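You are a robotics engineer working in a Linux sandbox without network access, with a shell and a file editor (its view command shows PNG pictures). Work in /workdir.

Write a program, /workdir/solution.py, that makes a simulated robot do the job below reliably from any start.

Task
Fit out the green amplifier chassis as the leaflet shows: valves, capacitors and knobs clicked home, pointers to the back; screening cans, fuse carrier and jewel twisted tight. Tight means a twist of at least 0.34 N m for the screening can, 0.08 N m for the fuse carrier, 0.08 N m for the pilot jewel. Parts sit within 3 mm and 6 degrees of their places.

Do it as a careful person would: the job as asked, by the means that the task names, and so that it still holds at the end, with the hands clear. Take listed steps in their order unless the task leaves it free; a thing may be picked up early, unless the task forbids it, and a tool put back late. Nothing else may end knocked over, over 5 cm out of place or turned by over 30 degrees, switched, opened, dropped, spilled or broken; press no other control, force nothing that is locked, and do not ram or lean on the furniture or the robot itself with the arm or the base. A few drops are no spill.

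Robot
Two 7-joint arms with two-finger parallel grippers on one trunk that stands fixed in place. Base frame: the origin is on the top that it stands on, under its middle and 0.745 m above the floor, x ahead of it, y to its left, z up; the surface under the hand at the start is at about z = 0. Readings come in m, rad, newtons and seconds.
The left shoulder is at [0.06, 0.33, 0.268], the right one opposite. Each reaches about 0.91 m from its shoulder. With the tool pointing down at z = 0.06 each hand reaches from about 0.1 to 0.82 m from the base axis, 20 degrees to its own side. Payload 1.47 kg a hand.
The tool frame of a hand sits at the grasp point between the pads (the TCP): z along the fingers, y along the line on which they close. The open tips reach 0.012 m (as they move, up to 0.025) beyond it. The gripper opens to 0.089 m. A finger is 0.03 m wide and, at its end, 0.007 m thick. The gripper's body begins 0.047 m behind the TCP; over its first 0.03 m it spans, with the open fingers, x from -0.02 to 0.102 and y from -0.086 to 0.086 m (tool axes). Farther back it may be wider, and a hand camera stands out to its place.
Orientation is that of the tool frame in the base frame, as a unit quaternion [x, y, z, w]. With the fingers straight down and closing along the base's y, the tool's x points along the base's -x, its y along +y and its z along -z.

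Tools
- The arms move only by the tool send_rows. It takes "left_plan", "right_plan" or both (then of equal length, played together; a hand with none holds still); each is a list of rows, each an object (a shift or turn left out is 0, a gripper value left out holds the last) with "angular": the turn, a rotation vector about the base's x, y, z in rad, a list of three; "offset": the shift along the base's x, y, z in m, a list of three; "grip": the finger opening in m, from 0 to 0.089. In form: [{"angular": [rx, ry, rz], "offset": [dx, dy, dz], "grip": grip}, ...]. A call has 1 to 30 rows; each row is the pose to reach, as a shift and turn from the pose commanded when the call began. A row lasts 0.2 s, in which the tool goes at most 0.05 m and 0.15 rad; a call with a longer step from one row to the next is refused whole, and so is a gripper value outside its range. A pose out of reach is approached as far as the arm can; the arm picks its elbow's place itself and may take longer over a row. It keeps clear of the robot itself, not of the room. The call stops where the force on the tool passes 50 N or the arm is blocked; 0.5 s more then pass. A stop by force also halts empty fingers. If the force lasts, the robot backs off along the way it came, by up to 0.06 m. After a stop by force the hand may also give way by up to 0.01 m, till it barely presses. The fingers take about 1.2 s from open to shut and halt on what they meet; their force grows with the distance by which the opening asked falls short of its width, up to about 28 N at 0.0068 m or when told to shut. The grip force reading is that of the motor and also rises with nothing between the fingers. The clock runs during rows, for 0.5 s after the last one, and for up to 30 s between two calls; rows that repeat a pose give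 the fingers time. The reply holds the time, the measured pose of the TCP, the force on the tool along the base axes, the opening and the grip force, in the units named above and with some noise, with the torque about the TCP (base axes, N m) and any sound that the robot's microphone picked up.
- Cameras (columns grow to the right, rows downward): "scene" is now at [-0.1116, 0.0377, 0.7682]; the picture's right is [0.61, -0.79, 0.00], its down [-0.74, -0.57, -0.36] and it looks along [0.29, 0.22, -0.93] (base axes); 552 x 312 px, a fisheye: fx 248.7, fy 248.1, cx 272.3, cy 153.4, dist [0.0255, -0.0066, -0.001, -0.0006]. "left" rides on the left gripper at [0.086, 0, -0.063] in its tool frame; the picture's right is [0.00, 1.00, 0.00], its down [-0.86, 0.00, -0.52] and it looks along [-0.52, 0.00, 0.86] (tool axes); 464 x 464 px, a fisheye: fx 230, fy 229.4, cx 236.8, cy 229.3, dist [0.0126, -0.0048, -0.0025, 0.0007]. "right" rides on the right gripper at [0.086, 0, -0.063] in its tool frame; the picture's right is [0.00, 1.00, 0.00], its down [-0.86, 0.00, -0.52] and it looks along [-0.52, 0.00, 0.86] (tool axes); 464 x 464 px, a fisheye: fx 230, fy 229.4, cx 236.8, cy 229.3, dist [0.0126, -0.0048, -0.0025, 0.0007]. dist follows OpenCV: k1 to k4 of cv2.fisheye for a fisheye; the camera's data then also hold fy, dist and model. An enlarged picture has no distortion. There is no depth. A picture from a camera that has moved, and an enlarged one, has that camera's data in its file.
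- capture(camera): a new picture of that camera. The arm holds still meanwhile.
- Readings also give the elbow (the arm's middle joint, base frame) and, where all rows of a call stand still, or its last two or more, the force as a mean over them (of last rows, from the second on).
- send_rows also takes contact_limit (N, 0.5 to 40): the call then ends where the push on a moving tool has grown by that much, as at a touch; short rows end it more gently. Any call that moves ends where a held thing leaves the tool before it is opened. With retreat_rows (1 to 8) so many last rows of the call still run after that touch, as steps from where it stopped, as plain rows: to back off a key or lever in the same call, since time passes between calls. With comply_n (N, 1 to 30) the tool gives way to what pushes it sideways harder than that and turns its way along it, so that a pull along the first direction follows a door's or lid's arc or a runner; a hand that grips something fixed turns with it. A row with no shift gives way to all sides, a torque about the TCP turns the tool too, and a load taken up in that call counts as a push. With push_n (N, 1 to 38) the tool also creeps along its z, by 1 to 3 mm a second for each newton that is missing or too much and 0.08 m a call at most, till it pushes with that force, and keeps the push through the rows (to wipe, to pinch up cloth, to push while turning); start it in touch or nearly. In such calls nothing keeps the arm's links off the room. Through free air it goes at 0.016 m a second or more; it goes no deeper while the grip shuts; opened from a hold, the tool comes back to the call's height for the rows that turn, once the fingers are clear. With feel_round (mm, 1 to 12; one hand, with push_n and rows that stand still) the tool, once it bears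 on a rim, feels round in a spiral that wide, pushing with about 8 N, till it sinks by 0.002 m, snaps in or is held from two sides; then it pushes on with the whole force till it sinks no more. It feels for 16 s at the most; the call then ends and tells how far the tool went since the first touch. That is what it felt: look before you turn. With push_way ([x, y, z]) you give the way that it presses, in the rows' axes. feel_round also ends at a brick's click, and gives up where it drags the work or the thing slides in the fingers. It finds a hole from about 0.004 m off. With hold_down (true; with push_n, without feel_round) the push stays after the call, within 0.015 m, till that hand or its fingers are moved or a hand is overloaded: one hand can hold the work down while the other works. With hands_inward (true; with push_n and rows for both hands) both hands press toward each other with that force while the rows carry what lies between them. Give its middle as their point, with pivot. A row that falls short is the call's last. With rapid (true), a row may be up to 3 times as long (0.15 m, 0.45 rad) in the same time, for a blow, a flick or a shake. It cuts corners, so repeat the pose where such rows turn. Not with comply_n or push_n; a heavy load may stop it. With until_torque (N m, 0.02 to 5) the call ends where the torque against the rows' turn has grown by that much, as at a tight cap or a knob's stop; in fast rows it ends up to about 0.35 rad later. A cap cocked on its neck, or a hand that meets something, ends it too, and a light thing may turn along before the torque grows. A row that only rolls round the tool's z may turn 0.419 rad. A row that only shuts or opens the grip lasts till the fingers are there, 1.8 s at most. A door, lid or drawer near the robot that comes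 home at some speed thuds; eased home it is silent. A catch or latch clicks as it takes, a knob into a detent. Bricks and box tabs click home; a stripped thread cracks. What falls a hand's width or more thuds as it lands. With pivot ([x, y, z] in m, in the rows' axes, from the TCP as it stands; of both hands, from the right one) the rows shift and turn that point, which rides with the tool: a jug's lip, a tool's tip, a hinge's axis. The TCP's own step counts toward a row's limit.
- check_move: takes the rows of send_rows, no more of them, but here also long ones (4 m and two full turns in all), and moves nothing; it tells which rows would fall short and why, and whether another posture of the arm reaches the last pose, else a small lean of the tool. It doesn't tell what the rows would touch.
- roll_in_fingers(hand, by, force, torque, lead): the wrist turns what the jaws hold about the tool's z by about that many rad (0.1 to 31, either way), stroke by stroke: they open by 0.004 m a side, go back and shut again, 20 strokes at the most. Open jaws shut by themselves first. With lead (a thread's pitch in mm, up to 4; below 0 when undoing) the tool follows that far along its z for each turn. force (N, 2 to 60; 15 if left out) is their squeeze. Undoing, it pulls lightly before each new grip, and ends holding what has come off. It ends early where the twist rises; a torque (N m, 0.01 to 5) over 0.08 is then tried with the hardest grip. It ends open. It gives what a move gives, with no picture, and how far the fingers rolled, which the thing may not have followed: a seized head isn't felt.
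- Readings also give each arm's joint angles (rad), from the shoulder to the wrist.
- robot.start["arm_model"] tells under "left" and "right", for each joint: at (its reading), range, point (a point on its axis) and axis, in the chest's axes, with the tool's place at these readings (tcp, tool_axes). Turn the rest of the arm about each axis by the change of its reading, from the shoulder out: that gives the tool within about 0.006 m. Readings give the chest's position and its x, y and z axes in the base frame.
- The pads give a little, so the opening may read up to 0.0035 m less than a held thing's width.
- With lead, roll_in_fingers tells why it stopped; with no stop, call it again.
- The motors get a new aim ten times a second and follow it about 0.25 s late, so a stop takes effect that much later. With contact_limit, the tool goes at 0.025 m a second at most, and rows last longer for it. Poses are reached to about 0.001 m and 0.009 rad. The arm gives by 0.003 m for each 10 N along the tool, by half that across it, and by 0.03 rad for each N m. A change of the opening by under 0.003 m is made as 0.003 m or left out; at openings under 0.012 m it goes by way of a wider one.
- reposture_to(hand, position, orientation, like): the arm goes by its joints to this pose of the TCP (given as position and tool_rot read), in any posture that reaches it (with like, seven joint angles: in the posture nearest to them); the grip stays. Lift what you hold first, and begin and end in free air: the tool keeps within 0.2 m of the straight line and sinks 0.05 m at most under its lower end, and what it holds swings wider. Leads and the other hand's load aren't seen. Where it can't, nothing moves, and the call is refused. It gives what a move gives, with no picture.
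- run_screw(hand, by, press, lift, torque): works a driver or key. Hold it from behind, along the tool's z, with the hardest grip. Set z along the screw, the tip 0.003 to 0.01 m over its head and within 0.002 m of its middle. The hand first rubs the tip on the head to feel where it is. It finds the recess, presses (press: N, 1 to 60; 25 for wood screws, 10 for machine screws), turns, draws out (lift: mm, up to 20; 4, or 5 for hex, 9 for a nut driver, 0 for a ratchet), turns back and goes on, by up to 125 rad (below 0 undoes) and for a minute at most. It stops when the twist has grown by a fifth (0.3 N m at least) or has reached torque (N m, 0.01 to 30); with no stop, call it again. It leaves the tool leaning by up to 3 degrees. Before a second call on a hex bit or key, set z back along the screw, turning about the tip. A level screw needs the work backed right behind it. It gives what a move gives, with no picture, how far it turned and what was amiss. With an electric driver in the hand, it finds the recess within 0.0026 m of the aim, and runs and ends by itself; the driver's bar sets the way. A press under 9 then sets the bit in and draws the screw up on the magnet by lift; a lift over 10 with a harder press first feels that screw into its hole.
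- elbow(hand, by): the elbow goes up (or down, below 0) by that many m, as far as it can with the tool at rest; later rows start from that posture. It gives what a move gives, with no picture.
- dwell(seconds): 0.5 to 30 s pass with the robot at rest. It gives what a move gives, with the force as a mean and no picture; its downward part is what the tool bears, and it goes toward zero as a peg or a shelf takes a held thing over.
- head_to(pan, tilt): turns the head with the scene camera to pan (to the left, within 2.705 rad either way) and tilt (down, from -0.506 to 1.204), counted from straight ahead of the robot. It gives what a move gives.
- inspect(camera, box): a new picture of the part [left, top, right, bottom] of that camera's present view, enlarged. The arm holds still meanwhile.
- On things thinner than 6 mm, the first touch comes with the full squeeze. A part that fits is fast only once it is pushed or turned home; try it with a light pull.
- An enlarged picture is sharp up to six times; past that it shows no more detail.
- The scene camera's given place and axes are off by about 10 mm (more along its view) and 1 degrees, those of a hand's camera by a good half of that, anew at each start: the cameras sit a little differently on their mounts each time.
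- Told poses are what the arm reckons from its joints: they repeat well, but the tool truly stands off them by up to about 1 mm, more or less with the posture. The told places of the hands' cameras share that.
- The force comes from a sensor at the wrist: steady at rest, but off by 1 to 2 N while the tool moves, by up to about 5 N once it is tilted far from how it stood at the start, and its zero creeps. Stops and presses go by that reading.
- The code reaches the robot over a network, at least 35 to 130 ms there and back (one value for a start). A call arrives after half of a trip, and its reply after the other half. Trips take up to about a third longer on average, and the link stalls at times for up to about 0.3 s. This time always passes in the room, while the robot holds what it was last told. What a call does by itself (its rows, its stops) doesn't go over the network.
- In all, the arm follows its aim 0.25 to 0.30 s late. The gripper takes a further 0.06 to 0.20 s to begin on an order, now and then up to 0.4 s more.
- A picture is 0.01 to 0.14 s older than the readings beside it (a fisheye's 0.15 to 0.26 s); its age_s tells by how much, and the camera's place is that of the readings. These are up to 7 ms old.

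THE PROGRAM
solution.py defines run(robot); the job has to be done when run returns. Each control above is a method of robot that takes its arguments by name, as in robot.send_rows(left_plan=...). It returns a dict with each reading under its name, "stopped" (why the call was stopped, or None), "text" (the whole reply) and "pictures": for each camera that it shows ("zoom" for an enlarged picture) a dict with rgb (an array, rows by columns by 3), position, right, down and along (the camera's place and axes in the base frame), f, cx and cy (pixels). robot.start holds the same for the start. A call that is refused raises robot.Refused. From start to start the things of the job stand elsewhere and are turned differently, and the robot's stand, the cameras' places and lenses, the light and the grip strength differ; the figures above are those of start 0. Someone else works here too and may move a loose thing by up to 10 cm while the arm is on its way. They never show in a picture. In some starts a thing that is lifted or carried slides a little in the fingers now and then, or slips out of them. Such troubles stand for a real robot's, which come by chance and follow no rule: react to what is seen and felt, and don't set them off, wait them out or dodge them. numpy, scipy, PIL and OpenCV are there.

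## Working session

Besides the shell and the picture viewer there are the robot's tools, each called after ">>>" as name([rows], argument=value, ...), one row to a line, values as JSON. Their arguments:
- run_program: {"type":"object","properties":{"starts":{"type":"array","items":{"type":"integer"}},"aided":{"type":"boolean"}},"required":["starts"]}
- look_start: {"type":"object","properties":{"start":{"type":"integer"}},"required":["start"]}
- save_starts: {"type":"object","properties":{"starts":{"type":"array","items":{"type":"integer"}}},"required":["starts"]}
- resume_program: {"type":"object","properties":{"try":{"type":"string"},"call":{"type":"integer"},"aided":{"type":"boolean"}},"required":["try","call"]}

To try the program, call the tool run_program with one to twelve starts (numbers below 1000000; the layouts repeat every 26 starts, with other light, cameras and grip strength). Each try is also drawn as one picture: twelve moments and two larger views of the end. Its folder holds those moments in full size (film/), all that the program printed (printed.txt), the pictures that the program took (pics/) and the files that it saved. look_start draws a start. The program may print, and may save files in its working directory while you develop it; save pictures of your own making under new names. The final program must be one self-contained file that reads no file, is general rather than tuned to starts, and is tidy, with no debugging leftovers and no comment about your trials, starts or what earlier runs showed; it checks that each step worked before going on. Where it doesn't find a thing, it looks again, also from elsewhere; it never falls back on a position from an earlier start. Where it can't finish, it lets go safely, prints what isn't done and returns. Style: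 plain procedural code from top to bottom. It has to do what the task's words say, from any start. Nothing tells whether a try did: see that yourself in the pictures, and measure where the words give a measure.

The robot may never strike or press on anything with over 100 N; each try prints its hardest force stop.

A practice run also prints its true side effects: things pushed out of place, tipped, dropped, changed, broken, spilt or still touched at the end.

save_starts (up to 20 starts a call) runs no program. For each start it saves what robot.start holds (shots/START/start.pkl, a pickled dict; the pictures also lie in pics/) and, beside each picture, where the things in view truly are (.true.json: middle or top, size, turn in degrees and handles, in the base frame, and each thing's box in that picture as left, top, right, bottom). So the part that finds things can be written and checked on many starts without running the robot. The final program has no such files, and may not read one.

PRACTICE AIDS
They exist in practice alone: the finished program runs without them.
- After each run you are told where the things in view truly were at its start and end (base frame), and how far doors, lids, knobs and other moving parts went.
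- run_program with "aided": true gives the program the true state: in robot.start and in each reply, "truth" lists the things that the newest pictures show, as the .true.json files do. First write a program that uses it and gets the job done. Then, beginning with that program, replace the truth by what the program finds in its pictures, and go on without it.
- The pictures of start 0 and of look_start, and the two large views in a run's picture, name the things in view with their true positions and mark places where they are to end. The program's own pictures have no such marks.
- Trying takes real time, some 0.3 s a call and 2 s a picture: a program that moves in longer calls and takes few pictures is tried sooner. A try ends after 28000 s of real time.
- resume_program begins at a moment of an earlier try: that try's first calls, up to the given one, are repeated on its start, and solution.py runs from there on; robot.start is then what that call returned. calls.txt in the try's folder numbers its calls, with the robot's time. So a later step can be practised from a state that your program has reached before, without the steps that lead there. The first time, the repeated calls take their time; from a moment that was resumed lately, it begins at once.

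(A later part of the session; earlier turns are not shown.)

```bash
cd /workdir; cat dev/src/k_work.py dev/src/l_twist.py dev/src/m_main.py
```

```text
# ---------------------------------------------------------------- handling

ENTRY = {                                   # mm above its seat at which a part first meets its fitting
    'knob': 13, 'jewel': 18, 'fuse': 19, 'capacitor': 18, 'small valve': 8, 'can': 63, 'footed valve': 14,
}
TWISTED = {                                 # mm above its seat at which a part rests when it is ready to be turned
    'jewel': 4.5, 'fuse': 5, 'can': 3,
}


def holding(hand):
    """Whether the fingers are still as far apart as the part is wide."""
    return gap_of(hand) > HELD[hand]['width'] - 0.005


def bar(way):
    BARRED.append((way['position'], way['axes']))


def carried(hand):
    return in_base(HELD[hand], *pose_of(hand))


def grip_to(hand, gap):
    if abs(gap_of(hand) - gap) > 0.002:
        set_grip(hand, gap)


def back_out(hand, back):
    """Draw the tool straight back, with the robot's own guard against a touch."""
    return slide(hand, pose_of(hand)[0] + back, step=0.015)


def lift(hand, back):
    """Raise what the hand holds into free air: straight up if there is room, or else the way the hand came."""
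    (position, axes), solids = pose_of(hand), obstacles(hand)
    for rise in (0.07 * UP, 0.045 * UP, back + 0.02 * UP, back):
        joints = follow(hand, joints_of(hand), position + rise, axes)
        way = position + np.linspace(0.3, 1, 6)[:, None] * rise
        if (joints is not None and arm_room(hand, joints[None], tool_balls(hand), solids)[0] > 0.005
                and room_for(way, axes, hand_balls(gap_of(hand)), solids).min() > 0):
            break
    slide(hand, position + min(0.012, rise[2]) * UP, step=0.006)
    slide(hand, position + rise, step=0.015)
    return rise


def still_there(hand, part):
    """Whether the part still lies as it was seen, judged from just before it."""
    view = close_view(hand, part)
    if not view or outline(view, part) is None:
        return True
    fit = rate([view], refine([view], part, (0.003, 0.003, 0.0003, 0.01, 0.01, 0.1)))
    shift, telling = middle_of(fit) - middle_of(part), 0 if part['kind'] == 'knob' else 2
    dbg_fit('before', fit, [view], shift=shift)
    return (merit(fit) > -0.9 and np.linalg.norm(shift) < 0.0045
            and fit['axes'][:, telling] @ part['axes'][:, telling] > 0.99)


def pick(hand, part, found):
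    """Take the part as planned and lift it. False if the hand comes away empty."""
    position, axes, back = found['position'], found['axes'], found['back']
    grip_to(hand, found['gap'])
    if not go_and_settle(hand, found['joints'], (position + back, axes)):
        bar(found)
        return False
    part['examined'] = False
    if not still_there(hand, part) and np.linalg.norm(part.get('doubted', np.inf) - middle_of(part)) > 0.003:
        part['doubted'] = middle_of(part)
        return False
    if slide(hand, position, axes, step=0.02, contact_limit=6):
        set_grip(hand, 0)
        dbg('  gripped %.1f of %.1f' % (gap_of(hand) / MM, found['width'] / MM), NOW[hand + '_ft_force'], 'off', (pose_of(hand)[0] - position) / MM)
        if -0.004 < gap_of(hand) - found['width'] < 0.003:
            HELD[hand] = dict(found['held'], width=found['width'], seen=part)
            forget(part)
            found['rise'] = lift(hand, back)
            return still_held(hand)
        set_grip(hand, min(0.089, max(found['gap'], gap_of(hand) + 0.006)))
    dbg('  pick failed', (pose_of(hand)[0] - position) / MM, NOW[hand + '_ft_force'])
    bar(found)
    back_out(hand, position + back - pose_of(hand)[0])
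    return False


def still_held(hand):
    """Whether the part is still in the hand. If it is not, it is noted as lying somewhere below."""
    if not holding(hand):
        call('dwell', seconds=2)
    if gap_of(hand) > 0.004:
        return True
    print('The %s slipped out of the fingers.' % HELD[hand]['kind'])
    dbg('  SLIPPED at', in_bench(pose_of(hand)[0]).round())
    lying = placed(HELD[hand]['kind'], middle_of(carried(hand)), about_y(np.pi / 2))
    leave(hand, dict(lying, at=lying['at'] + (floor_under(lying['at']) - corners_of(lying)[:, 2].min()) * UP))
    return False


def leave(hand, pose, **state):
    """Note that the held part now has this pose."""
    part = HELD.pop(hand)['seen']
    part.update(at=pose['at'], axes=pose['axes'], **state)
    PARTS.append(part)
    return part


def let_go(hand, back, **state):
    pose = carried(hand)
    set_grip(hand, min(0.089, HELD[hand]['width'] + LET_GO))
    part = leave(hand, pose, **state)
    back_out(hand, back)
    return part


def poses_in_hand(hand):
    """The pose of the part in the hand as it was believed and as the camera sees it now, the likelier first.
    The part may have slid along the pads or swung between them."""
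    part, (position, axes) = carried(hand), pose_of(hand)
    view = close_view(hand, part)
    if not view:
        return [HELD[hand]] * 2

    def seen_from(x, z, angle):
        swung = turn(angle * axes[:, 1])
        start = placed(part['kind'], position + swung @ (middle_of(part) - position) + axes @ vec(x, 0, z) * MM,
                       swung @ part['axes'])
        return rate([view], refine([view], start, (0.003, 0.0005, 0.003, 0.02, 0.15, 0.02), axes=axes))

    def likeliest(fits):
        return max(fits, key=lambda fit: fit['sharp'] - 8 * np.linalg.norm(middle_of(fit) - middle_of(part)))

    shifts, was = ((0, 0), (5, 0), (-5, 0), (0, 6), (0, -6)), rate([view], part)
    fit = likeliest([seen_from(x, z, 0) for x, z in shifts])
    if fit['sharp'] < 0.85:
        fit = likeliest([fit] + [seen_from(x, z, angle) for x, z in shifts for angle in (0.25, -0.25, 0.5, -0.5)])
    seen = dict(HELD[hand], **in_tool(fit, position, axes))
    dbg_fit('in hand', fit, [view], was=was, axes=axes)
    moved = fit['sharp'] - was['sharp'] > (0.09 if fit['sharp'] > 0.9 else 0.15)
    return [seen, HELD[hand]] if moved else [HELD[hand], seen]


def put_down(hand, put):
    """Carry the held part to where the plan puts it, lower it till it touches and let it go."""
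    position, axes, back = put['position'], put['axes'], put['back']
    arrived = travel(hand, put['joints'], (position + back, axes))
    if not still_held(hand):
        return
    if not arrived or not slide(hand, position + 0.012 * UP, axes, step=0.015):
        bar(put)
        return
    for _ in range(3):
        slide(hand, position - 0.003 * UP, axes, step=0.003, contact_limit=4)
        if pose_of(hand)[0][2] < position[2] + 0.002:
            break
    dbg('  put down', (pose_of(hand)[0] - position) / MM, NOW[hand + '_ft_force'])
    if still_held(hand):
        let_go(hand, back)


def get_rid(hand, found):
    """Empty the hand safely: where the part was taken from, on a free spot, or else straight below."""
    if hand in HELD and 'rise' in found:
        joints = follow(hand, found['joints'], found['position'] + found['rise'], found['axes'])
        put_down(hand, dict(found, joints=found['joints'] if joints is None else joints, back=found['rise']))
    for _ in range(3):
        if hand in HELD:
            held, spots = HELD[hand], free_spots(hand, carried(hand))
            put = way_to_put(hand, held, held['width'], rests(held, held['width'], spots), obstacles(hand))
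            if put:
                put_down(hand, put)
    if hand in HELD:
        slide(hand, pose_of(hand)[0] * (1, 1, 0), step=0.01, contact_limit=6)
        let_go(hand, 0.06 * UP)


def press(hand, force, **options):
    """Push straight down with this force for a moment. True if something was heard to snap home."""
    reply = send(hand, [{'offset': [0, 0, 0]}] * 8, push_n=force, push_way=[0, 0, -1], **options)
    dbg('  press', force, 'at', in_bench(carried(hand)['at']).round(1) if hand in HELD else '', NOW[hand + '_ft_force'], reply['stopped'] or '', heard(reply))
    return 'snap' in heard(reply)


def heard(reply):
    return ' '.join(line for line in reply['text'].splitlines() if line.startswith('heard'))


def push_home(hand, goal):
    """Push the held part from just over its fitting into it, and hard only if it has entered. True once it
    has snapped in, or for a part that is twisted, once it lies deep enough."""
    kind = goal['kind']

    def height():
        return (carried(hand)['at'] - goal['at'])[2] / MM

    for _ in range(20):
        before = height()
        if press(hand, 6, comply_n=1):
            return True
        if before - height() < 1.5 or not holding(hand):
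            break
    if kind in TWISTED or not holding(hand):
        return holding(hand) and height() < TWISTED[kind] + 5
    before = height()
    if press(hand, 14, comply_n=1):
        return True
    entered = height() < 0.5 * ENTRY[kind] or (before - height() > 1.1 and 'valve' in kind)
    return entered and holding(hand) and (press(hand, 26) or press(hand, 26))


def insert(hand, put):
    """Bring the held part over its place and into it. False, with the part still held or lost, if it fails."""
    goal = put['goal']
    arrived = go_and_settle(hand, put['joints'], (put['position'] + put['back'], put['axes']))
    if not still_held(hand) or not arrived or not holding(hand):
        return False
    for attempt in range(6):
        likelier, other = poses_in_hand(hand)
        HELD[hand] = other if attempt == 1 else likelier
        position, axes = tool_for(HELD[hand], goal)
        if np.linalg.norm(turn_between(put['axes'], axes)) > 0.17:
            break
        aside = 0.0022 * about_z((0, 0, 0, 2, 1, 3)[attempt] * np.pi / 2) @ unit(np.cross(axes[:, 1], UP)) * (attempt > 1)
        over = position + aside + (ENTRY[goal['kind']] + 4) * MM * UP
        slide(hand, over, axes, step=0.012, contact_limit=8)
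        if apart(pose_of(hand), (vec(*over[:2], pose_of(hand)[0][2]), axes)) > 0.004:
            break
        if push_home(hand, goal):
            return True
        if not still_held(hand):
            return False
        slide(hand, vec(*pose_of(hand)[0][:2], over[2] + 0.003), step=0.01)
    slide(hand, put['position'] + put['back'], put['axes'], step=0.015)
    return False


# ---------------------------------------------------------------- twisting

TWIST_GRIP = {'jewel': 5, 'fuse': 21, 'can': 55}        # mm up the part at which the fingertips hold it


def grip_from_above(hand, part, yaws, sweep):
    """Take hold of a part that stands in its place, with room to turn it clockwise."""
    width = 2 * max(radius for radius, _, _ in HULLS[part['kind']]) * MM
    position = part['at'] + (TWIST_GRIP[part['kind']] * MM + fingertip(width)) * UP
    balls, solids, ways = hand_balls(width + 0.008), obstacles(hand, [part]), []
    for yaw in yaws:
        axes = about_z(BENCH['yaw'] + yaw) @ about_y(np.pi)
        way = way_in(hand, position, axes, balls, solids, [0.05 * UP])
        if way:
            joints = way['joints'] + np.linspace(0, sweep, 7)[:, None] * JOINT_SIGN[hand] * np.eye(7)[6]
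            if within_limits(joints).all():
                room = room_for(position, axes @ about_z(vec(0, sweep)), balls, solids).min()
                ways.append(dict(way, cost=way['cost'] - 100 * min(room, 0.005)))
    if not ways:
        return False
    way = min(ways, key=lambda way: way['cost'])
    grip_to(hand, width + 0.008)
    if not travel(hand, way['joints'], (position + way['back'], way['axes'])):
        bar(way)
        return False
    if slide(hand, position, way['axes'], step=0.02, contact_limit=6):
        NOW['idle torque'] = NOW[hand + '_torque'][2]
        set_grip(hand, 0)
        dbg('  gripped for the twist %.1f of %.1f' % (gap_of(hand) / MM, width / MM), NOW[hand + '_ft_force'], joints_of(hand))
        if abs(gap_of(hand) - width) < 0.003:
            return True
        set_grip(hand, width + 0.008)
    back_out(hand, position + way['back'] - pose_of(hand)[0])
    return False


def screw_in(hand, part):
    """Roll the jewel or the fuse carrier in the fingers until the twist rises."""
    if not any(grip_from_above(hand, part, np.arange(12) * np.pi / 6, 1.0) for _ in range(4)):
        return False
    tight = False
    for _ in range(5):
        reply = call('roll_in_fingers', hand=hand, by=8.0, lead=1.5, torque=0.12, force=15)
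        dbg('  roll', in_bench(pose_of(hand)[0]).round(1), reply['text'].split('chest axes')[-1][60:].replace('\n', ' | ')[-200:])
        tight = 'twist' in reply['text']
        if tight:
            break
    back_out(hand, 0.05 * UP)
    return tight


def roll(hand, angle, **options):
    """Turn the tool clockwise, seen from above. True if the twist reached the limit given."""
    rows = [{'angular': [0, 0, -0.125 * k]} for k in range(1, round(angle / 0.125) + 1)]
    return 'torque' in (send(hand, rows, **options)['stopped'] or '')


def twist_can(hand, part):
    """Turn the can clockwise, pressing it down at first, until the wrist feels more than the twist asked.
    The wrist springs back when it stops, so a short turn follows before the fingers open."""
    strokes = 0
    for _ in range(9):
        if not grip_from_above(hand, part, np.radians([45, 225, 35, 215, 55, 235]), 1.75):
            continue
        load, tight = NOW[hand + '_torque'][2] - NOW['idle torque'], False
        R0 = pose_of(hand)[1]
        if strokes:
            tight = roll(hand, 1.25, until_torque=max(0.05, max(0.36, 0.4 - 0.01 * strokes) - load))
            dbg('  stroke turned %.2f' % turn_between(R0, pose_of(hand)[1])[2], dbg_yaw(hand, part))
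            roll(hand, 0.5)
        else:
            roll(hand, 1.75, until_torque=0.45, push_n=5)
        dbg('  twist', strokes, 'load %.2f turned %.2f tq %.2f' % (load, turn_between(R0, pose_of(hand)[1])[2], NOW[hand + '_torque'][2] - NOW['idle torque']), in_bench(pose_of(hand)[0]).round(1), 'TIGHT' if tight else '', dbg_yaw(hand, part))
        set_grip(hand, 0.038)
        back_out(hand, 0.05 * UP)
        if tight:
            return True
        strokes += 1
    return False


# ---------------------------------------------------------------- the job

ORDER = ('knob', 'jewel', 'fuse', 'capacitor', 'small valve', 'can', 'footed valve')


def move_aside(hand, part, found):
    dbg('  rest plan', part['kind'], in_bench(middle_of(part)).round(), 'cost %.1f' % found['cost'], '->', in_bench(middle_of(found['put']['goal'])).round(), found['put']['goal']['axes'][:, 2].round(1))
    part['moves'] = part.get('moves', 0) + 1
    if pick(hand, part, found):
        put_down(hand, found['put'])
        get_rid(hand, found)


def make_room(hand, parts):
    """Move a loose neighbour away from parts that the hand cannot get at. False if there is none to move."""
    others = [(np.linalg.norm(middle_of(other) - middle_of(part)), other) for part in parts for other in PARTS
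              if other is not part and not other.get('fitted') and other['kind'] != 'small valve']
    for gap, other in sorted(others, key=lambda pair: pair[0]):
        found = gap < 0.13 and plan_rest(hand, other)
        if found:
            move_aside(hand, other, found)
            return True
    return False


def clear_the_back(hand):
    """Fetch the tall parts from behind the chassis, before fitted ones stand in the way."""
    for part in [part for part in PARTS if part['kind'] in ORDER[3:]]:
        for _ in range(3):
            x, y, _ = in_bench(middle_of(part))
            found = y > 85 and abs(x) < 200 and any(part is other for other in PARTS) and plan_rest(hand, part)
            if found:
                move_aside(hand, part, found)
                take_stock(hand)


def candidates_for(hand, kind, place):
    """The loose parts that belong in this place. If none is known, the bench is searched again."""
    for side in (None, UP, unit(on_bench(0, -500, 1000) - on_bench(0, 0, 0))):
        take_stock(hand, () if side is None else survey(hand, side))
        parts = [part for part in loose(kind) if part['brown'] == (place == BROWN_SOCKET)]
        if parts:
            break
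    return parts


def choose(hand, parts, place):
    """The part to take next and the plan for it: into the place if that is easy enough, or else to a
    better spot on the bench."""
    plans = [(part, plan_fit(hand, part, place)) for part in parts if part['sure'] or part.get('moves', 0) > 1]
    plans = [(found['cost'] - 1.5 * part.get('moves', 0), part, dict(found, fits=True)) for part, found in plans if found]
    if min([cost for cost, _, _ in plans], default=np.inf) > 2.2:
        others = [(part, plan_rest(hand, part)) for part in parts]
        plans += [(1.5 + 0.5 * found['cost'] + part.get('moves', 0), part, found) for part, found in others if found]
    return min(plans, key=lambda option: option[0], default=(0, None, None))[1:]


def fit(hand, kind, place):
    """Bring a part of this kind into this place, and twist it tight if it is made for that."""
    BARRED.clear()
    for _ in range(20):
        parts = candidates_for(hand, kind, place)
        part, found = choose(hand, parts, place)
        if not found:
            dbg('  NO PLAN', len(parts), len(BARRED))
            if not parts or not (BARRED or make_room(hand, parts)):
                return False
            BARRED.clear()
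        elif not found.get('fits'):
            move_aside(hand, part, found)
        else:
            dbg('  fit plan', in_bench(middle_of(part)).round(), 'cost %.1f' % found['cost'], 'lean %.0f' % np.degrees(np.arccos(min(1, -found['held']['axes'][2, 2]))))
            if pick(hand, part, found):
                if insert(hand, found['put']):
                    break
                dbg('  INSERT FAILED')
                bar(found['put'])
                get_rid(hand, found)
    else:
        return False
    let_go(hand, found['put']['back'], fitted=True, examined=True)
    part.update(at=on_bench(*place[:2], SEATED[kind] + TWISTED.get(kind, 0)), axes=found['put']['goal']['axes'])
    BARRED.clear()
    return kind not in TWISTED or (twist_can if kind == 'can' else screw_in)(hand, part)


def name_of(kind, place):
    if kind == 'footed valve':
        return 'the brown-footed valve' if place == BROWN_SOCKET else 'a black-footed valve'
    return {'jewel': 'the pilot jewel', 'fuse': 'the fuse carrier', 'can': 'a screening can'}.get(kind, 'a ' + kind)


def try_to_fit(hand, kind, place):
    """Fit a part. If the robot refuses a call, empty the hand and try once more."""
    for _ in range(2):
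        try:
            return fit(hand, kind, place)
        except NOW['robot'].Refused as refusal:
            print('The robot refused a call:', refusal)
            get_rid(hand, {})
    return False


def run(robot):
    NOW.update(robot.start, robot=robot)
    note_mounts(robot.start['pictures'])
    hand = 'left'
    if not find_chassis():
        print('Nothing is done: the chassis was not found.')
        return
    take_turn(hand)
    if not (calibrate(hand) or calibrate(hand)):
        print('Nothing is done: the sockets could not be measured.')
        return
    take_stock(hand, survey(hand, UP))
    if len(PARTS) < sum(map(len, PLACES.values())):
        dbg_stock()
        take_stock(hand, survey(hand, unit(on_bench(0, -500, 1000) - on_bench(0, 0, 0))))
    dbg_stock()
    clear_the_back(hand)
    undone = []
    for kind in ORDER:
        for place in PLACES[kind]:
            dbg_step(kind, place)
            if (kind == 'can' and ('small valve', place) in undone) or not try_to_fit(hand, kind, place):
                undone.append((kind, place))
                dbg('FAILED', kind)
    travel(hand, PARKED[hand])
    print('Not done: ' + ', '.join(name_of(*step) for step in undone) if undone else 'All parts are fitted.')
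```

```bash
cd /workdir; sed -n '368,398p' runs/026_start44/calls.txt | cut -c1-420; ls runs/026_start44 runs/026_start44/film | head -40; cat dev/src/z_dev.py
```

```text
368 614.5 s inspect
369 616.6 s send_rows
370 618.1 s send_rows
371 619.4 s send_rows
372 620.5 s send_rows
373 622.2 s reposture_to
374 623.3 s reposture_to
375 625.1 s reposture_to
376 628.4 s send_rows
377 629.8 s reposture_to
378 631.0 s reposture_to
379 635.4 s reposture_to
380 637.6 s reposture_to
381 639.9 s reposture_to
382 641.0 s dwell
383 641.1 s inspect
384 642.2 s send_rows
385 644.3 s reposture_to
386 646.1 s reposture_to
387 647.6 s reposture_to
388 649.6 s reposture_to
389 651.1 s reposture_to
390 652.3 s reposture_to
391 653.7 s send_rows
392 655.5 s send_rows
393 656.7 s send_rows
394 657.8 s send_rows
395 660.5 s send_rows
396 662.2 s send_rows
397 663.5 s send_rows
398 664.6 s send_rows
runs/026_start44:
calls.txt
dbg.txt
film
film.png
ims.pkl
log.pkl
pics
printed.txt
solution.py
states.pkl

runs/026_start44/film:
00_0s.png
01_43s.png
02_125s.png
03_204s.png
04_319s.png
05_505s.png
06_710s.png
07_946s.png
08_1166s.png
09_1435s.png
10_1766s.png
11_2112s.png
import pickle, time, traceback
np.set_printoptions(precision=2, suppress=True, linewidth=170)
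LOG=[]; DEV={'n':0,'out':open('dbg.txt','w'),'ims':[],'cpu':time.process_time()}
KIND={'pointer knob':'knob','pilot jewel':'jewel','fuse carrier':'fuse','tall can capacitor':'capacitor','small glass valve':'small valve','screening can':'can','black-footed valve':'footed valve','brown-footed valve':'footed valve'}
def dbg(*a):
    print('%4d %6.1f'%(DEV['n'],NOW.get('clock',0)),*a,file=DEV['out'],flush=True)
_call=call
def call(name, **a):
    q0={h:joints_of(h) for h in HANDS}; DEV['n']+=1
    try: r=_call(name,**a)
    except Exception as e:
        DEV['refused']=DEV.get('refused',0)+1; DEV['n']-=1
        if name!='reposture_to': dbg('REFUSED',name,str(e)[:200])
        raise
    if name=='reposture_to':
        h=a['hand']; err=np.abs(joints_of(h)-a['like']).max()
        if err>0.5 or r['stopped']: dbg('  SWING %s dq %.2f err %.2f'%(h,np.abs(q0[h]-a['like']).max(),err),(1000*(pose_of(h)[0]-a['position'])).round(1),r['stopped'] or '')
    elif r.get('stopped'): dbg('  STOP',name,r['stopped'][:160])
    if heard(r) and 'push_n' not in a: dbg('  HEARD',name,heard(r))
    return r
def dbg_keep(view,tag,**k):
    if view is None: return None
    v={a:b for a,b in view.items() if a!='rgb'}; v.update(k); v['tag']=tag; v['png']=cv2.imencode('.png',view['rgb'])[1]; v['truth']=NOW.get('truth'); v['clock']=NOW['clock']; v['n']=DEV['n']
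    for h in HANDS: v[h]=(pose_of(h),joints_of(h),gap_of(h))
    v['bench']=(BENCH['origin'],BENCH['yaw']); v['solids']=dict(BENCH['solids']); v['parts']=[dict(p) for p in PARTS]; v['held']=dict(HELD.get('left',{}))
    v['mounts']={h:{a:b for a,b in m.items() if a!='rgb'} for h,m in MOUNTS.items()}; LOG.append(v); return view
def dbg_pictures(pictures,wides):
    for p,c in pictures: dbg_keep(p,'tile',point=c)
    for w in wides: dbg_keep(w,'wide')
    dbg('survey',len(pictures),'tiles; leaflet','leaflet foot' in BENCH['solids'])
def dbg_err(p,axes=None):
    T=[t for t in NOW.get('truth') or [] if KIND.get(t['name'])==p['kind']]
    m=middle_of(p)+(p['axes'][:,0]*0.0023 if p['kind']=='knob' else 0)
    if not T: return ''
    t=min(T,key=lambda t:np.linalg.norm(m-t['centre'])); e=(m-t['centre'])/MM
    return 'err %s tilt %.0f/%d'%((e if axes is None else e@axes).round(1),np.degrees(np.arccos(np.clip(p['axes'][2,2],-1,1))),t['tilt'])
def dbg_fit(tag,fit,views,shift=None,was=None,axes=None):
    s='  %s %s %s sc %.0f col %.2f sh %.2f %s'%(tag,fit['kind'],in_bench(middle_of(fit)).round(),fit['score'],fit['colour'],fit['sharp'],dbg_err(fit,axes))+(' vote %.1f'%fit['vote'] if tag[0]=='e' and 'vote' in fit else '')
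    if shift is not None: s+=' shift %s'%(shift/MM).round(1)
    if was is not None: s+=' | moved %s rot %s was sh %.2f %s'%(((middle_of(fit)-middle_of(was))@axes/MM).round(1),np.degrees(turn_between(was['axes'],fit['axes'])@axes).round(1),was['sharp'],dbg_err(was,axes))
    dbg(s); w=views[-1]; im=w['rgb'].copy()
    for p,c in ((was,(0,255,255)),(fit,(255,255,0))):
        o=p and outline(w,p)
        if o:
            for u in project(w,o[0]): cv2.circle(im,tuple(np.int32(u*16).tolist()),10,c,-1,cv2.LINE_AA,4)
    cv2.putText(im,'%d %s'%(DEV['n'],tag),(3,18),0,0.6,(255,255,0),1,cv2.LINE_AA); DEV['ims'].append((DEV['n'],tag,cv2.imencode('.jpg',im[:,:,::-1])[1]))
def dbg_stock():
    dbg('STOCK',{k:sum(p['kind']==k for p in PARTS) for k in PLACES},'unsure',[p['kind'] for p in PARTS if not p['sure']],'cpu %.0f'%(time.process_time()-DEV['cpu']))
def dbg_step(kind,place):
    dbg('STEP',kind,place[:2],'ref',DEV.get('refused',0),'cpu %.0f'%(time.process_time()-DEV['cpu']))
    DEV.setdefault('states',{})[DEV['n']]=pickle.dumps((dict(BENCH),PARTS,MOUNTS,kind,place))
_run=run
def run(robot):
    try: _run(robot)
    except Exception:
        dbg(traceback.format_exc()); print(traceback.format_exc()[-400:])
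    finally:
        pickle.dump(LOG,open('log.pkl','wb')); pickle.dump(DEV['ims'],open('ims.pkl','wb')); pickle.dump(DEV.get('states'),open('states.pkl','wb'))

def dbg_yaw(hand,part):
    if not NOW.get('truth'): return ''
    call('capture',camera=hand); T=[t for t in NOW.get('truth') or [] if t['name']=='screening can']
    return min(T,key=lambda t:np.linalg.norm(middle_of(part)-t['centre']))['yaw'] if T else ''
```

```bash
cd /workdir; cat dev/src/h_vision.py
```

```text
# ---------------------------------------------------------------- seeing the parts

# The looks of a pixel are its brightness, its red and its blue against its green, and its contrast
# with its neighbours, all as logarithms after balancing the picture. Each entry is mean and spread.
GROUNDS = {
    'table': ((4.80, -0.03, -0.04, -3.8), (0.20, 0.020, 0.025, 0.45)),
    'board': ((4.86, 0.19, -0.24, -3.8), (0.20, 0.022, 0.045, 0.50)),
    'rack': ((5.03, 0.23, -0.46, -3.6), (0.22, 0.040, 0.085, 0.55)),
    'label': ((5.05, 0.07, -0.22, -3.2), (0.25, 0.035, 0.050, 1.00)),
    'block': ((5.05, 0.23, -0.40, -3.6), (0.22, 0.040, 0.085, 0.55)),
    'chassis': ((4.30, -0.20, -0.18, -3.5), (0.25, 0.070, 0.070, 0.60)),
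}
MATERIALS = {
    'cream': ((5.02, 0.07, -0.19, -2.5), (0.30, 0.040, 0.055, 0.9)),
    'line': ((4.30, 0.07, -0.12, -0.7), (0.40, 0.040, 0.050, 0.5)),
    'black': ((3.62, 0.05, -0.04, -2.2), (0.33, 0.045, 0.045, 1.0)),
    'metal': ((5.02, 0.02, -0.06, -2.6), (0.27, 0.035, 0.040, 0.8)),
    'shaded': ((3.75, 0.24, -0.40, -2.2), (0.33, 0.055, 0.090, 0.9)),
    'disc': ((5.00, 0.10, -0.11, -2.8), (0.30, 0.080, 0.085, 1.0)),
    'glass': ((4.72, 0.09, -0.15, -1.9), (0.28, 0.085, 0.115, 0.6)),
    'pins': ((4.50, 0.05, -0.12, -1.2), (0.60, 0.060, 0.075, 0.6)),
    'red': ((4.23, 1.25, -0.11, -1.9), (0.25, 0.250, 0.080, 1.0)),
    'brown': ((4.20, 0.64, -0.43, -3.0), (0.25, 0.120, 0.120, 0.9)),
    'blue': ((4.35, -0.33, 0.42, -3.2), (0.22, 0.110, 0.100, 0.8)),
}
ANYTHING = ((4.6, 0.05, -0.1, -2.6), (0.7, 0.22, 0.22, 1.2))


def pierce(eye, rays, solid):
    """How far each ray runs until it enters the solid; infinite where it misses it."""
    middle, axes, half = solid
    start, along = (eye - middle) @ axes, rays @ axes + 1e-12
    ends = (-half[[0, -2, -1]] - start) / along, (half[[0, -2, -1]] - start) / along
    near, far = np.minimum(*ends).max(-1), np.maximum(*ends).min(-1)
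    if len(half) == 2:
        a, b = (along[..., :2] ** 2).sum(-1), along[..., :2] @ start[:2]
        root = np.sqrt((b * b - a * (start[:2] @ start[:2] - half[0] ** 2)).clip(0))
        near, far = np.maximum(near, (-b - root) / a), np.minimum(far, (root - b) / a)
    return np.where((near < far) & (near > 0), near, np.inf)


def rays_of(view, pixels):
    flat = (pixels - vec(view['cx'], view['cy'])) / view['f']
    return unit(np.concatenate([flat, np.ones(flat.shape[:-1] + (1,))], -1) @ view['axes'].T)


def gripper_solids(hand):
    """The fingers and the palm, as far as the hand's own camera sees them."""
    (position, axes), half = pose_of(hand), gap_of(hand) / 2
    tip = fingertip(2 * half)
    boxes = [((0, 0, -0.085), (0.03, 0.09, 0.04))]
    for s in (1, -1):
        boxes += [((0, s * (half + 0.008), tip - 0.025), (0.0155, 0.008, 0.0255)),
                  ((0, s * (half + 0.03), -0.04), (0.018, 0.028, 0.03))]
    return [(position + axes @ middle, axes, vec(*size)) for middle, size in boxes]


def fit_of(looks, model, doubt):
    """The logarithm of how well the looks suit a model, with room for outliers and for overexposure."""
    mean, spread = np.float32(model)
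    spread, ones = spread + doubt, np.ones(4, np.float32)
    return -5 * np.log1p(((looks - mean) / spread) ** 2 @ ones / 6) - np.log(spread) @ ones


def blur(image, sigma):
    return cv2.GaussianBlur(np.float32(image), (0, 0), sigma)


def grounds_in(view, gripper):
    """A coarse map of the view: the distance to the fixed thing in each pixel, and which ground it is."""
    rays = rays_of(view, np.dstack(np.meshgrid(*[(np.arange(100) + 0.5) * len(view['rgb']) / 100 - 0.5] * 2)))
    depth, ground = -view['eye'][2] / rays[..., 2].clip(None, -0.01), np.zeros((100, 100), int)
    others = [solid for part in PARTS if part.get('fitted') for solid in part_solids(part)]
    for name, solid in [*BENCH['solids'].items(), *enumerate(others + gripper)]:
        run = pierce(view['eye'], rays, solid)
        ground[run < depth] = list(GROUNDS).index(name) if name in GROUNDS else -1
        depth = np.minimum(depth, run)
    x, y, _ = in_bench(view['eye'] + depth[..., None] * rays).transpose(2, 0, 1)
    return depth, np.where((y > -370) & (np.abs(x) < 700), ground, -1)


def balance(looks, ground, step):
    """The smooth offset by which light and camera shift the looks of the known grounds."""
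    off = (cv2.resize(looks, (100, 100), interpolation=cv2.INTER_AREA) - np.float32(list(GROUNDS.values()))[ground, 0])
    weight = (ground >= 0) / (1 + np.exp(3 * off[..., 3]))
    if weight.sum() < 20:
        return 0
    local = whole = np.median(off[weight > 0.5 * weight.max()], 0)
    for _ in range(3):
        trust = weight / (1 + (((off - local) / (0.3, 0.03, 0.04, 0.6)) ** 2).sum(-1)) ** 2
        sigma = 0.018 / step / len(looks) * 100
        local = (blur(off * trust[..., None], sigma) + 0.004 * whole) / (blur(trust, sigma)[..., None] + 0.004)
    return cv2.resize(np.float32(local * (1, 1, 1, 0)), looks.shape[:2])


def study(picture, point, half, step):
    """The picture redrawn to face the point at step metres a pixel, with each material's evidence."""
    count, reach = int(half / step), np.linalg.norm(point - picture['eye'])
    view = dict(eye=picture['eye'], axes=frame(point - picture['eye'], picture['axes'][:, 0]), f=reach / step,
                cx=count, cy=count, step=step)
    source = project(picture, grid(point, view['axes'], count * step, step))
    view['rgb'], size = sample(picture['rgb'], source), (2 * count + 1,) * 2
    inside = ((source > 3) & (source < len(picture['rgb']) - 4)).all(-1)
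    depth, ground = grounds_in(view, picture['gripper'])
    ground[cv2.resize(np.float32(inside), (100, 100), interpolation=cv2.INTER_AREA) < 0.99] = -1
    logs = np.log(blur(view['rgb'], 0.8) + 8)
    down, right = np.gradient(blur(logs, 0.0003 / step) * np.float32(MM / step), axis=(0, 1))
    slope = np.sqrt((right ** 2 + down ** 2).mean(-1))
    looks = np.dstack([logs.mean(-1), logs[..., 0] - logs[..., 1], logs[..., 2] - logs[..., 1],
                       np.log(blur(slope, 0.0007 / step) + 0.01)])
    looks -= balance(looks, ground, step)
    blown = np.float32(view['rgb'].max(-1, keepdims=True) >= 250)
    ground = cv2.resize(ground, size, interpolation=cv2.INTER_NEAREST)
    plain = fit_of(looks, ANYTHING, 0) - 2.5 * (ground >= 0)
    for k, model in enumerate(GROUNDS.values()):
        near = cv2.dilate(np.uint8(ground == k), np.ones((int(0.008 / step),) * 2)) > 0
        plain[near] = np.maximum(plain[near], fit_of(looks[near], model, blown[near] * np.float32([0, 0.04, 0.02, 0])))
    most = np.where(ground < 0, 0.5, 3) * inside
    doubt = blown * np.float32([0.15, 0.07, 0.08, 0.5])
    evidence = {name: np.float32((fit_of(looks, model, doubt) - plain).clip(-3 * inside, most))
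                for name, model in MATERIALS.items()}
    evidence['foot'] = np.max([evidence[name] for name in ('black', 'shaded', 'brown')], 0)
    evidence['mirror'], evidence[None] = 0.5 * evidence['metal'].clip(0), np.zeros(size, np.float32)
    noise = np.percentile(slope[inside], 25).clip(0.008, 0.04) if inside.any() else 0.04
    edges = np.dstack([(right ** 2 - down ** 2).mean(-1), 2 * (right * down).mean(-1)])
    edges *= (inside / (slope ** 2 + (4 * noise) ** 2))[..., None]
    return dict(view, logs=logs, looks=looks, evidence=evidence, noise=noise, edges=edges, ground=ground,
                depth=cv2.resize(depth, size, interpolation=cv2.INTER_NEAREST) * inside)


def paint(view, part, size, scale=1.0, shift=0.0):
    """An image with the number of the part's piece seen in each pixel, or -1; and the pieces' pixels."""
    pieces = [corners for _, corners in SHAPES[part['kind']]]
    level = (view['eye'] - part['at']) @ part['axes'][:, 2]
    pixels = [np.float32(project(view, part['at'] + corners @ part['axes'].T) * scale + shift) for corners in pieces]
    image = np.full((size, size), -1, np.int8)
    for k in np.argsort([-abs(np.clip(level, c[:, 2].min(), c[:, 2].max()) - level) for c in pieces]):
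        cv2.fillConvexPoly(image, np.int32(np.round(cv2.convexHull(pixels[k]) * 16)), int(k), shift=4)
    return image, pixels


def on_floor(view, kind, ray, axes, floor=None):
    """The part, turned like this, where the ray through its middle lets it rest."""
    height = -corners_of(placed(kind, np.zeros(3), axes))[:, 2].min()
    if floor is None:
        floor = floor_under(view['eye'] + ray * (height + 0.006 - view['eye'][2]) / ray[2])
    return placed(kind, view['eye'] + ray * (height + floor - view['eye'][2]) / ray[2], axes)


def search(view, kind, point, reach, step, turns, most):
    """The likeliest poses, at most so many, of a part that rests within reach of the point."""
    scale, margin = view['step'] / step, int(0.62 * height_of(kind) / step) + int(0.008 / step)
    source = project(view, point) + grid(np.zeros(2), np.eye(2), margin + int(reach / step), 1) / scale
    colours = [view['evidence'][material] for material, _ in SHAPES[kind]]
    colours = np.dstack(colours + [np.max(colours, 0).clip(0)])
    colours, edges = [sample(cv2.blur(image, (round(1 / scale),) * 2), source) for image in (colours, view['edges'])]
    maps = []
    for axes in turns:
        part = on_floor(view, kind, unit(point - view['eye']), axes)
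        pieces = paint(view, part, 2 * margin + 1, scale, margin - project(view, point) * scale)[0]
        down, right = np.gradient(blur(pieces >= 0, 0.8))
        rim = np.dstack([right ** 2 - down ** 2, 2 * right * down]) / (np.hypot(right, down)[..., None] + 1e-3)
        inner = np.float32(pieces[..., None] == np.arange(colours.shape[-1]))
        inner[..., -1] = -1.0 * (blur(pieces >= 0, 0.003 / step) > 0.08) * (pieces < 0)
        maps.append(cv2.matchTemplate(colours, inner, cv2.TM_CCORR) * (step / MM) ** 2
                    + cv2.matchTemplate(edges, rim, cv2.TM_CCORR) * 20 * step / MM)
    maps, found = np.array(maps), []
    while len(found) < most and maps.max() > 0:
        k, v, u = np.unravel_index(maps.argmax(), maps.shape)
        found.append(dict(on_floor(view, kind, rays_of(view, source[v + margin, u + margin]), turns[k]),
                          score=maps.max()))
        sides = [0, 2] if kind == 'knob' else [2]
        alike = ((np.array(turns) * turns[k]).sum(1)[:, sides] > 0.6).all(1) | (reach > 0.05)
        near = int(0.45 * height_of(kind) / step) + 2
        maps[alike, max(v - near, 0):v + near + 1, max(u - near, 0):u + near + 1] = 0
    return found


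def leanings(view, part):
    """The pose itself, and the ways in which a long part may lean on the board's edge near there."""
    axis, middle, poses = part['axes'][:, 2], middle_of(part), [part]
    low, high = (floor_under(middle + side * 0.6 * height_of(part['kind']) * axis) for side in (-1, 1))
    if abs(axis[2]) < 0.5 and abs(high - low) > 0.005:
        poses += [on_floor(view, part['kind'], unit(middle - view['eye']),
                           turn(np.cross(axis, UP) * lean * np.sign(high - low)) @ part['axes'], min(low, high))
                  for lean in (0.19, 0.32)]
    return poses


def outline(view, part):
    """Points on the part's visible edges, the edges' normals, and the evidence for an edge along these."""
    image, pixels = paint(view, part, len(view['rgb']))
    materials = [material for material, _ in SHAPES[part['kind']]] + [None]
    points, normals, pieces = [], [], []
    for k, (_, corners) in enumerate(SHAPES[part['kind']]):
        loop = cv2.convexHull(pixels[k], returnPoints=False)[:, 0]
        loop = np.r_[loop, loop[0]]
        sides = np.diff(pixels[k][loop], axis=0)
        length = np.r_[0, np.linalg.norm(sides, axis=1).cumsum()]
        at = np.arange(0.5, length[-1], 0.0012 / view['step'])
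        points.append(np.transpose([np.interp(at, length, values) for values in corners[loop].T]))
        normals.append(unit(sides[np.searchsorted(length, at) - 1, ::-1] * (1, -1)))
        pieces += [k] * len(at)
    points, normals = part['at'] + np.vstack(points) @ part['axes'].T, np.vstack(normals)
    on = project(view, points)
    probes = np.int32(np.round([on - 1.6 * normals, on + 1.6 * normals, on])).clip(0, len(image) - 1)
    inner, outer = image[probes[:2, :, 1], probes[:2, :, 0]]
    run = np.linalg.norm(points - view['eye'], axis=1)
    keep = (inner == pieces) & (outer != inner) & (run < view['depth'][probes[2, :, 1], probes[2, :, 0]] + 0.004)
    points, normals, on, inner, outer = points[keep], normals[keep], on[keep], inner[keep], outer[keep]
    if len(points) < 10:
        return None
    lines = on[:, None] + normals[:, None] * ALONG[:, None] * MM / view['step']
    across = normals[:, None, ::-1] * (1, -1) * 0.0004 / view['step']
    logs = sum(sample(view['logs'], lines + k * across) for k in (-2, -1, 0, 1, 2)) / 5
    contrast = np.sqrt((np.gradient(logs, ALONG, axis=1) ** 2).mean(-1)) / view['noise']
    edge = 0.7 * contrast ** 2 / (contrast ** 2 + 3 ** 2) + 0.15 * np.log1p(contrast / 5)
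    evidence = np.array([sample(view['evidence'][material], lines) for material in materials])
    lead = (evidence[inner, np.arange(len(inner))] - evidence[outer, np.arange(len(inner))]).clip(-3, 3)
    region = 0.25 * (lead.cumsum(1) - lead / 2)
    return points, normals, edge, 4 * edge + 0.6 * (region - region.max(1, keepdims=True)).clip(-5)


ALONG = np.arange(-20, 21) * 0.25           # mm across an edge


def refine(views, part, slack, windows=(2.5, 1.2, 0.6, 0.35), axes=np.eye(3)):
    """Move the part until its edges lie on those in the views. slack says how far its shift and its turn
    (along and about these axes) may stray from the pose given."""
    both = np.kron(np.eye(2), axes)
    firm, total = both @ np.diag(1 / np.square(slack)) @ both.T, np.zeros(6)
    for window in windows:
        slopes, scores, middle = [], [], middle_of(part)
        for view in views:
            seen = outline(view, part)
            if seen is not None:
                points, normals, _, score = seen
                moved = project(view, points[:, None] + 1e-4 * np.eye(3)) - project(view, points)[:, None]
                slope = (moved * normals[:, None]).sum(-1) / 1e-4 * view['step'] / MM
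                slopes.append(np.c_[slope, np.cross(points - middle, slope)])
                scores.append(score)
        if not slopes:
            break
        slope, chance, change = np.vstack(slopes), np.exp(np.vstack(scores)), np.zeros(6)
        for _ in range(8):
            weight = chance * np.exp(-0.5 * ((ALONG - (slope @ change)[:, None]) / window) ** 2)
            mass = weight.sum(1) + 1e-9
            trust = mass / (mass + 8 * window / 0.25) / (3 * (0.3 + window) ** 2)
            offset = weight @ ALONG / mass
            change = np.linalg.solve(slope.T * trust @ slope + firm, slope.T @ (trust * offset) - firm @ total)
        total += change
        part = dict(part, **placed(part['kind'], middle + change[:3], turn(change[3:]) @ part['axes']))
    return part


def rate(views, part):
    """How well the part in this pose suits the views: its evidence in all, and per area and per edge."""
    area = colour = length = sharp = 1e-6
    for view in views:
        image, seen = paint(view, part, len(view['rgb']))[0], outline(view, part)
        if seen is not None:
            image[view['depth'] < np.linalg.norm(middle_of(part) - view['eye']) - 0.03] = -1
            for k, (material, _) in enumerate(SHAPES[part['kind']]):
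                colour += view['evidence'][material][image == k].sum() * (view['step'] / MM) ** 2
            area += (image >= 0).sum() * (view['step'] / MM) ** 2
            length += len(seen[2])
            sharp += seen[2][:, np.abs(ALONG) < 0.3].max(1).clip(0, 1).sum()
    return dict(part, score=colour + 25 * (sharp - 0.45 * length), colour=colour / area, sharp=sharp / length)


def ring_in(view, middle, axis, radius):
    """How plainly a circle of this radius shows on a face near this middle, from 0 to 1."""
    step = 0.0003
    face = blur(sample(view['logs'], project(view, grid(middle, frame(axis), 0.018, step))), 1)
    down, right = np.gradient(face * np.float32(MM / step), axis=(0, 1))
    edges = np.dstack([(right ** 2 - down ** 2).mean(-1), 2 * (right * down).mean(-1)])
    edges /= (right ** 2 + down ** 2).mean(-1, keepdims=True) + np.float32(1.5 * view['noise']) ** 2
    x, y = grid(np.zeros(2), np.eye(2), 0.014, step).transpose(2, 0, 1) + 1e-9
    band = (1 - np.abs(np.hypot(x, y) - radius) / 0.0006).clip(0)
    pattern = np.dstack([x * x - y * y, 2 * x * y]) * (band / band.sum() / (x * x + y * y))[..., None]
    return cv2.matchTemplate(edges, np.float32(pattern), cv2.TM_CCORR).max()
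```

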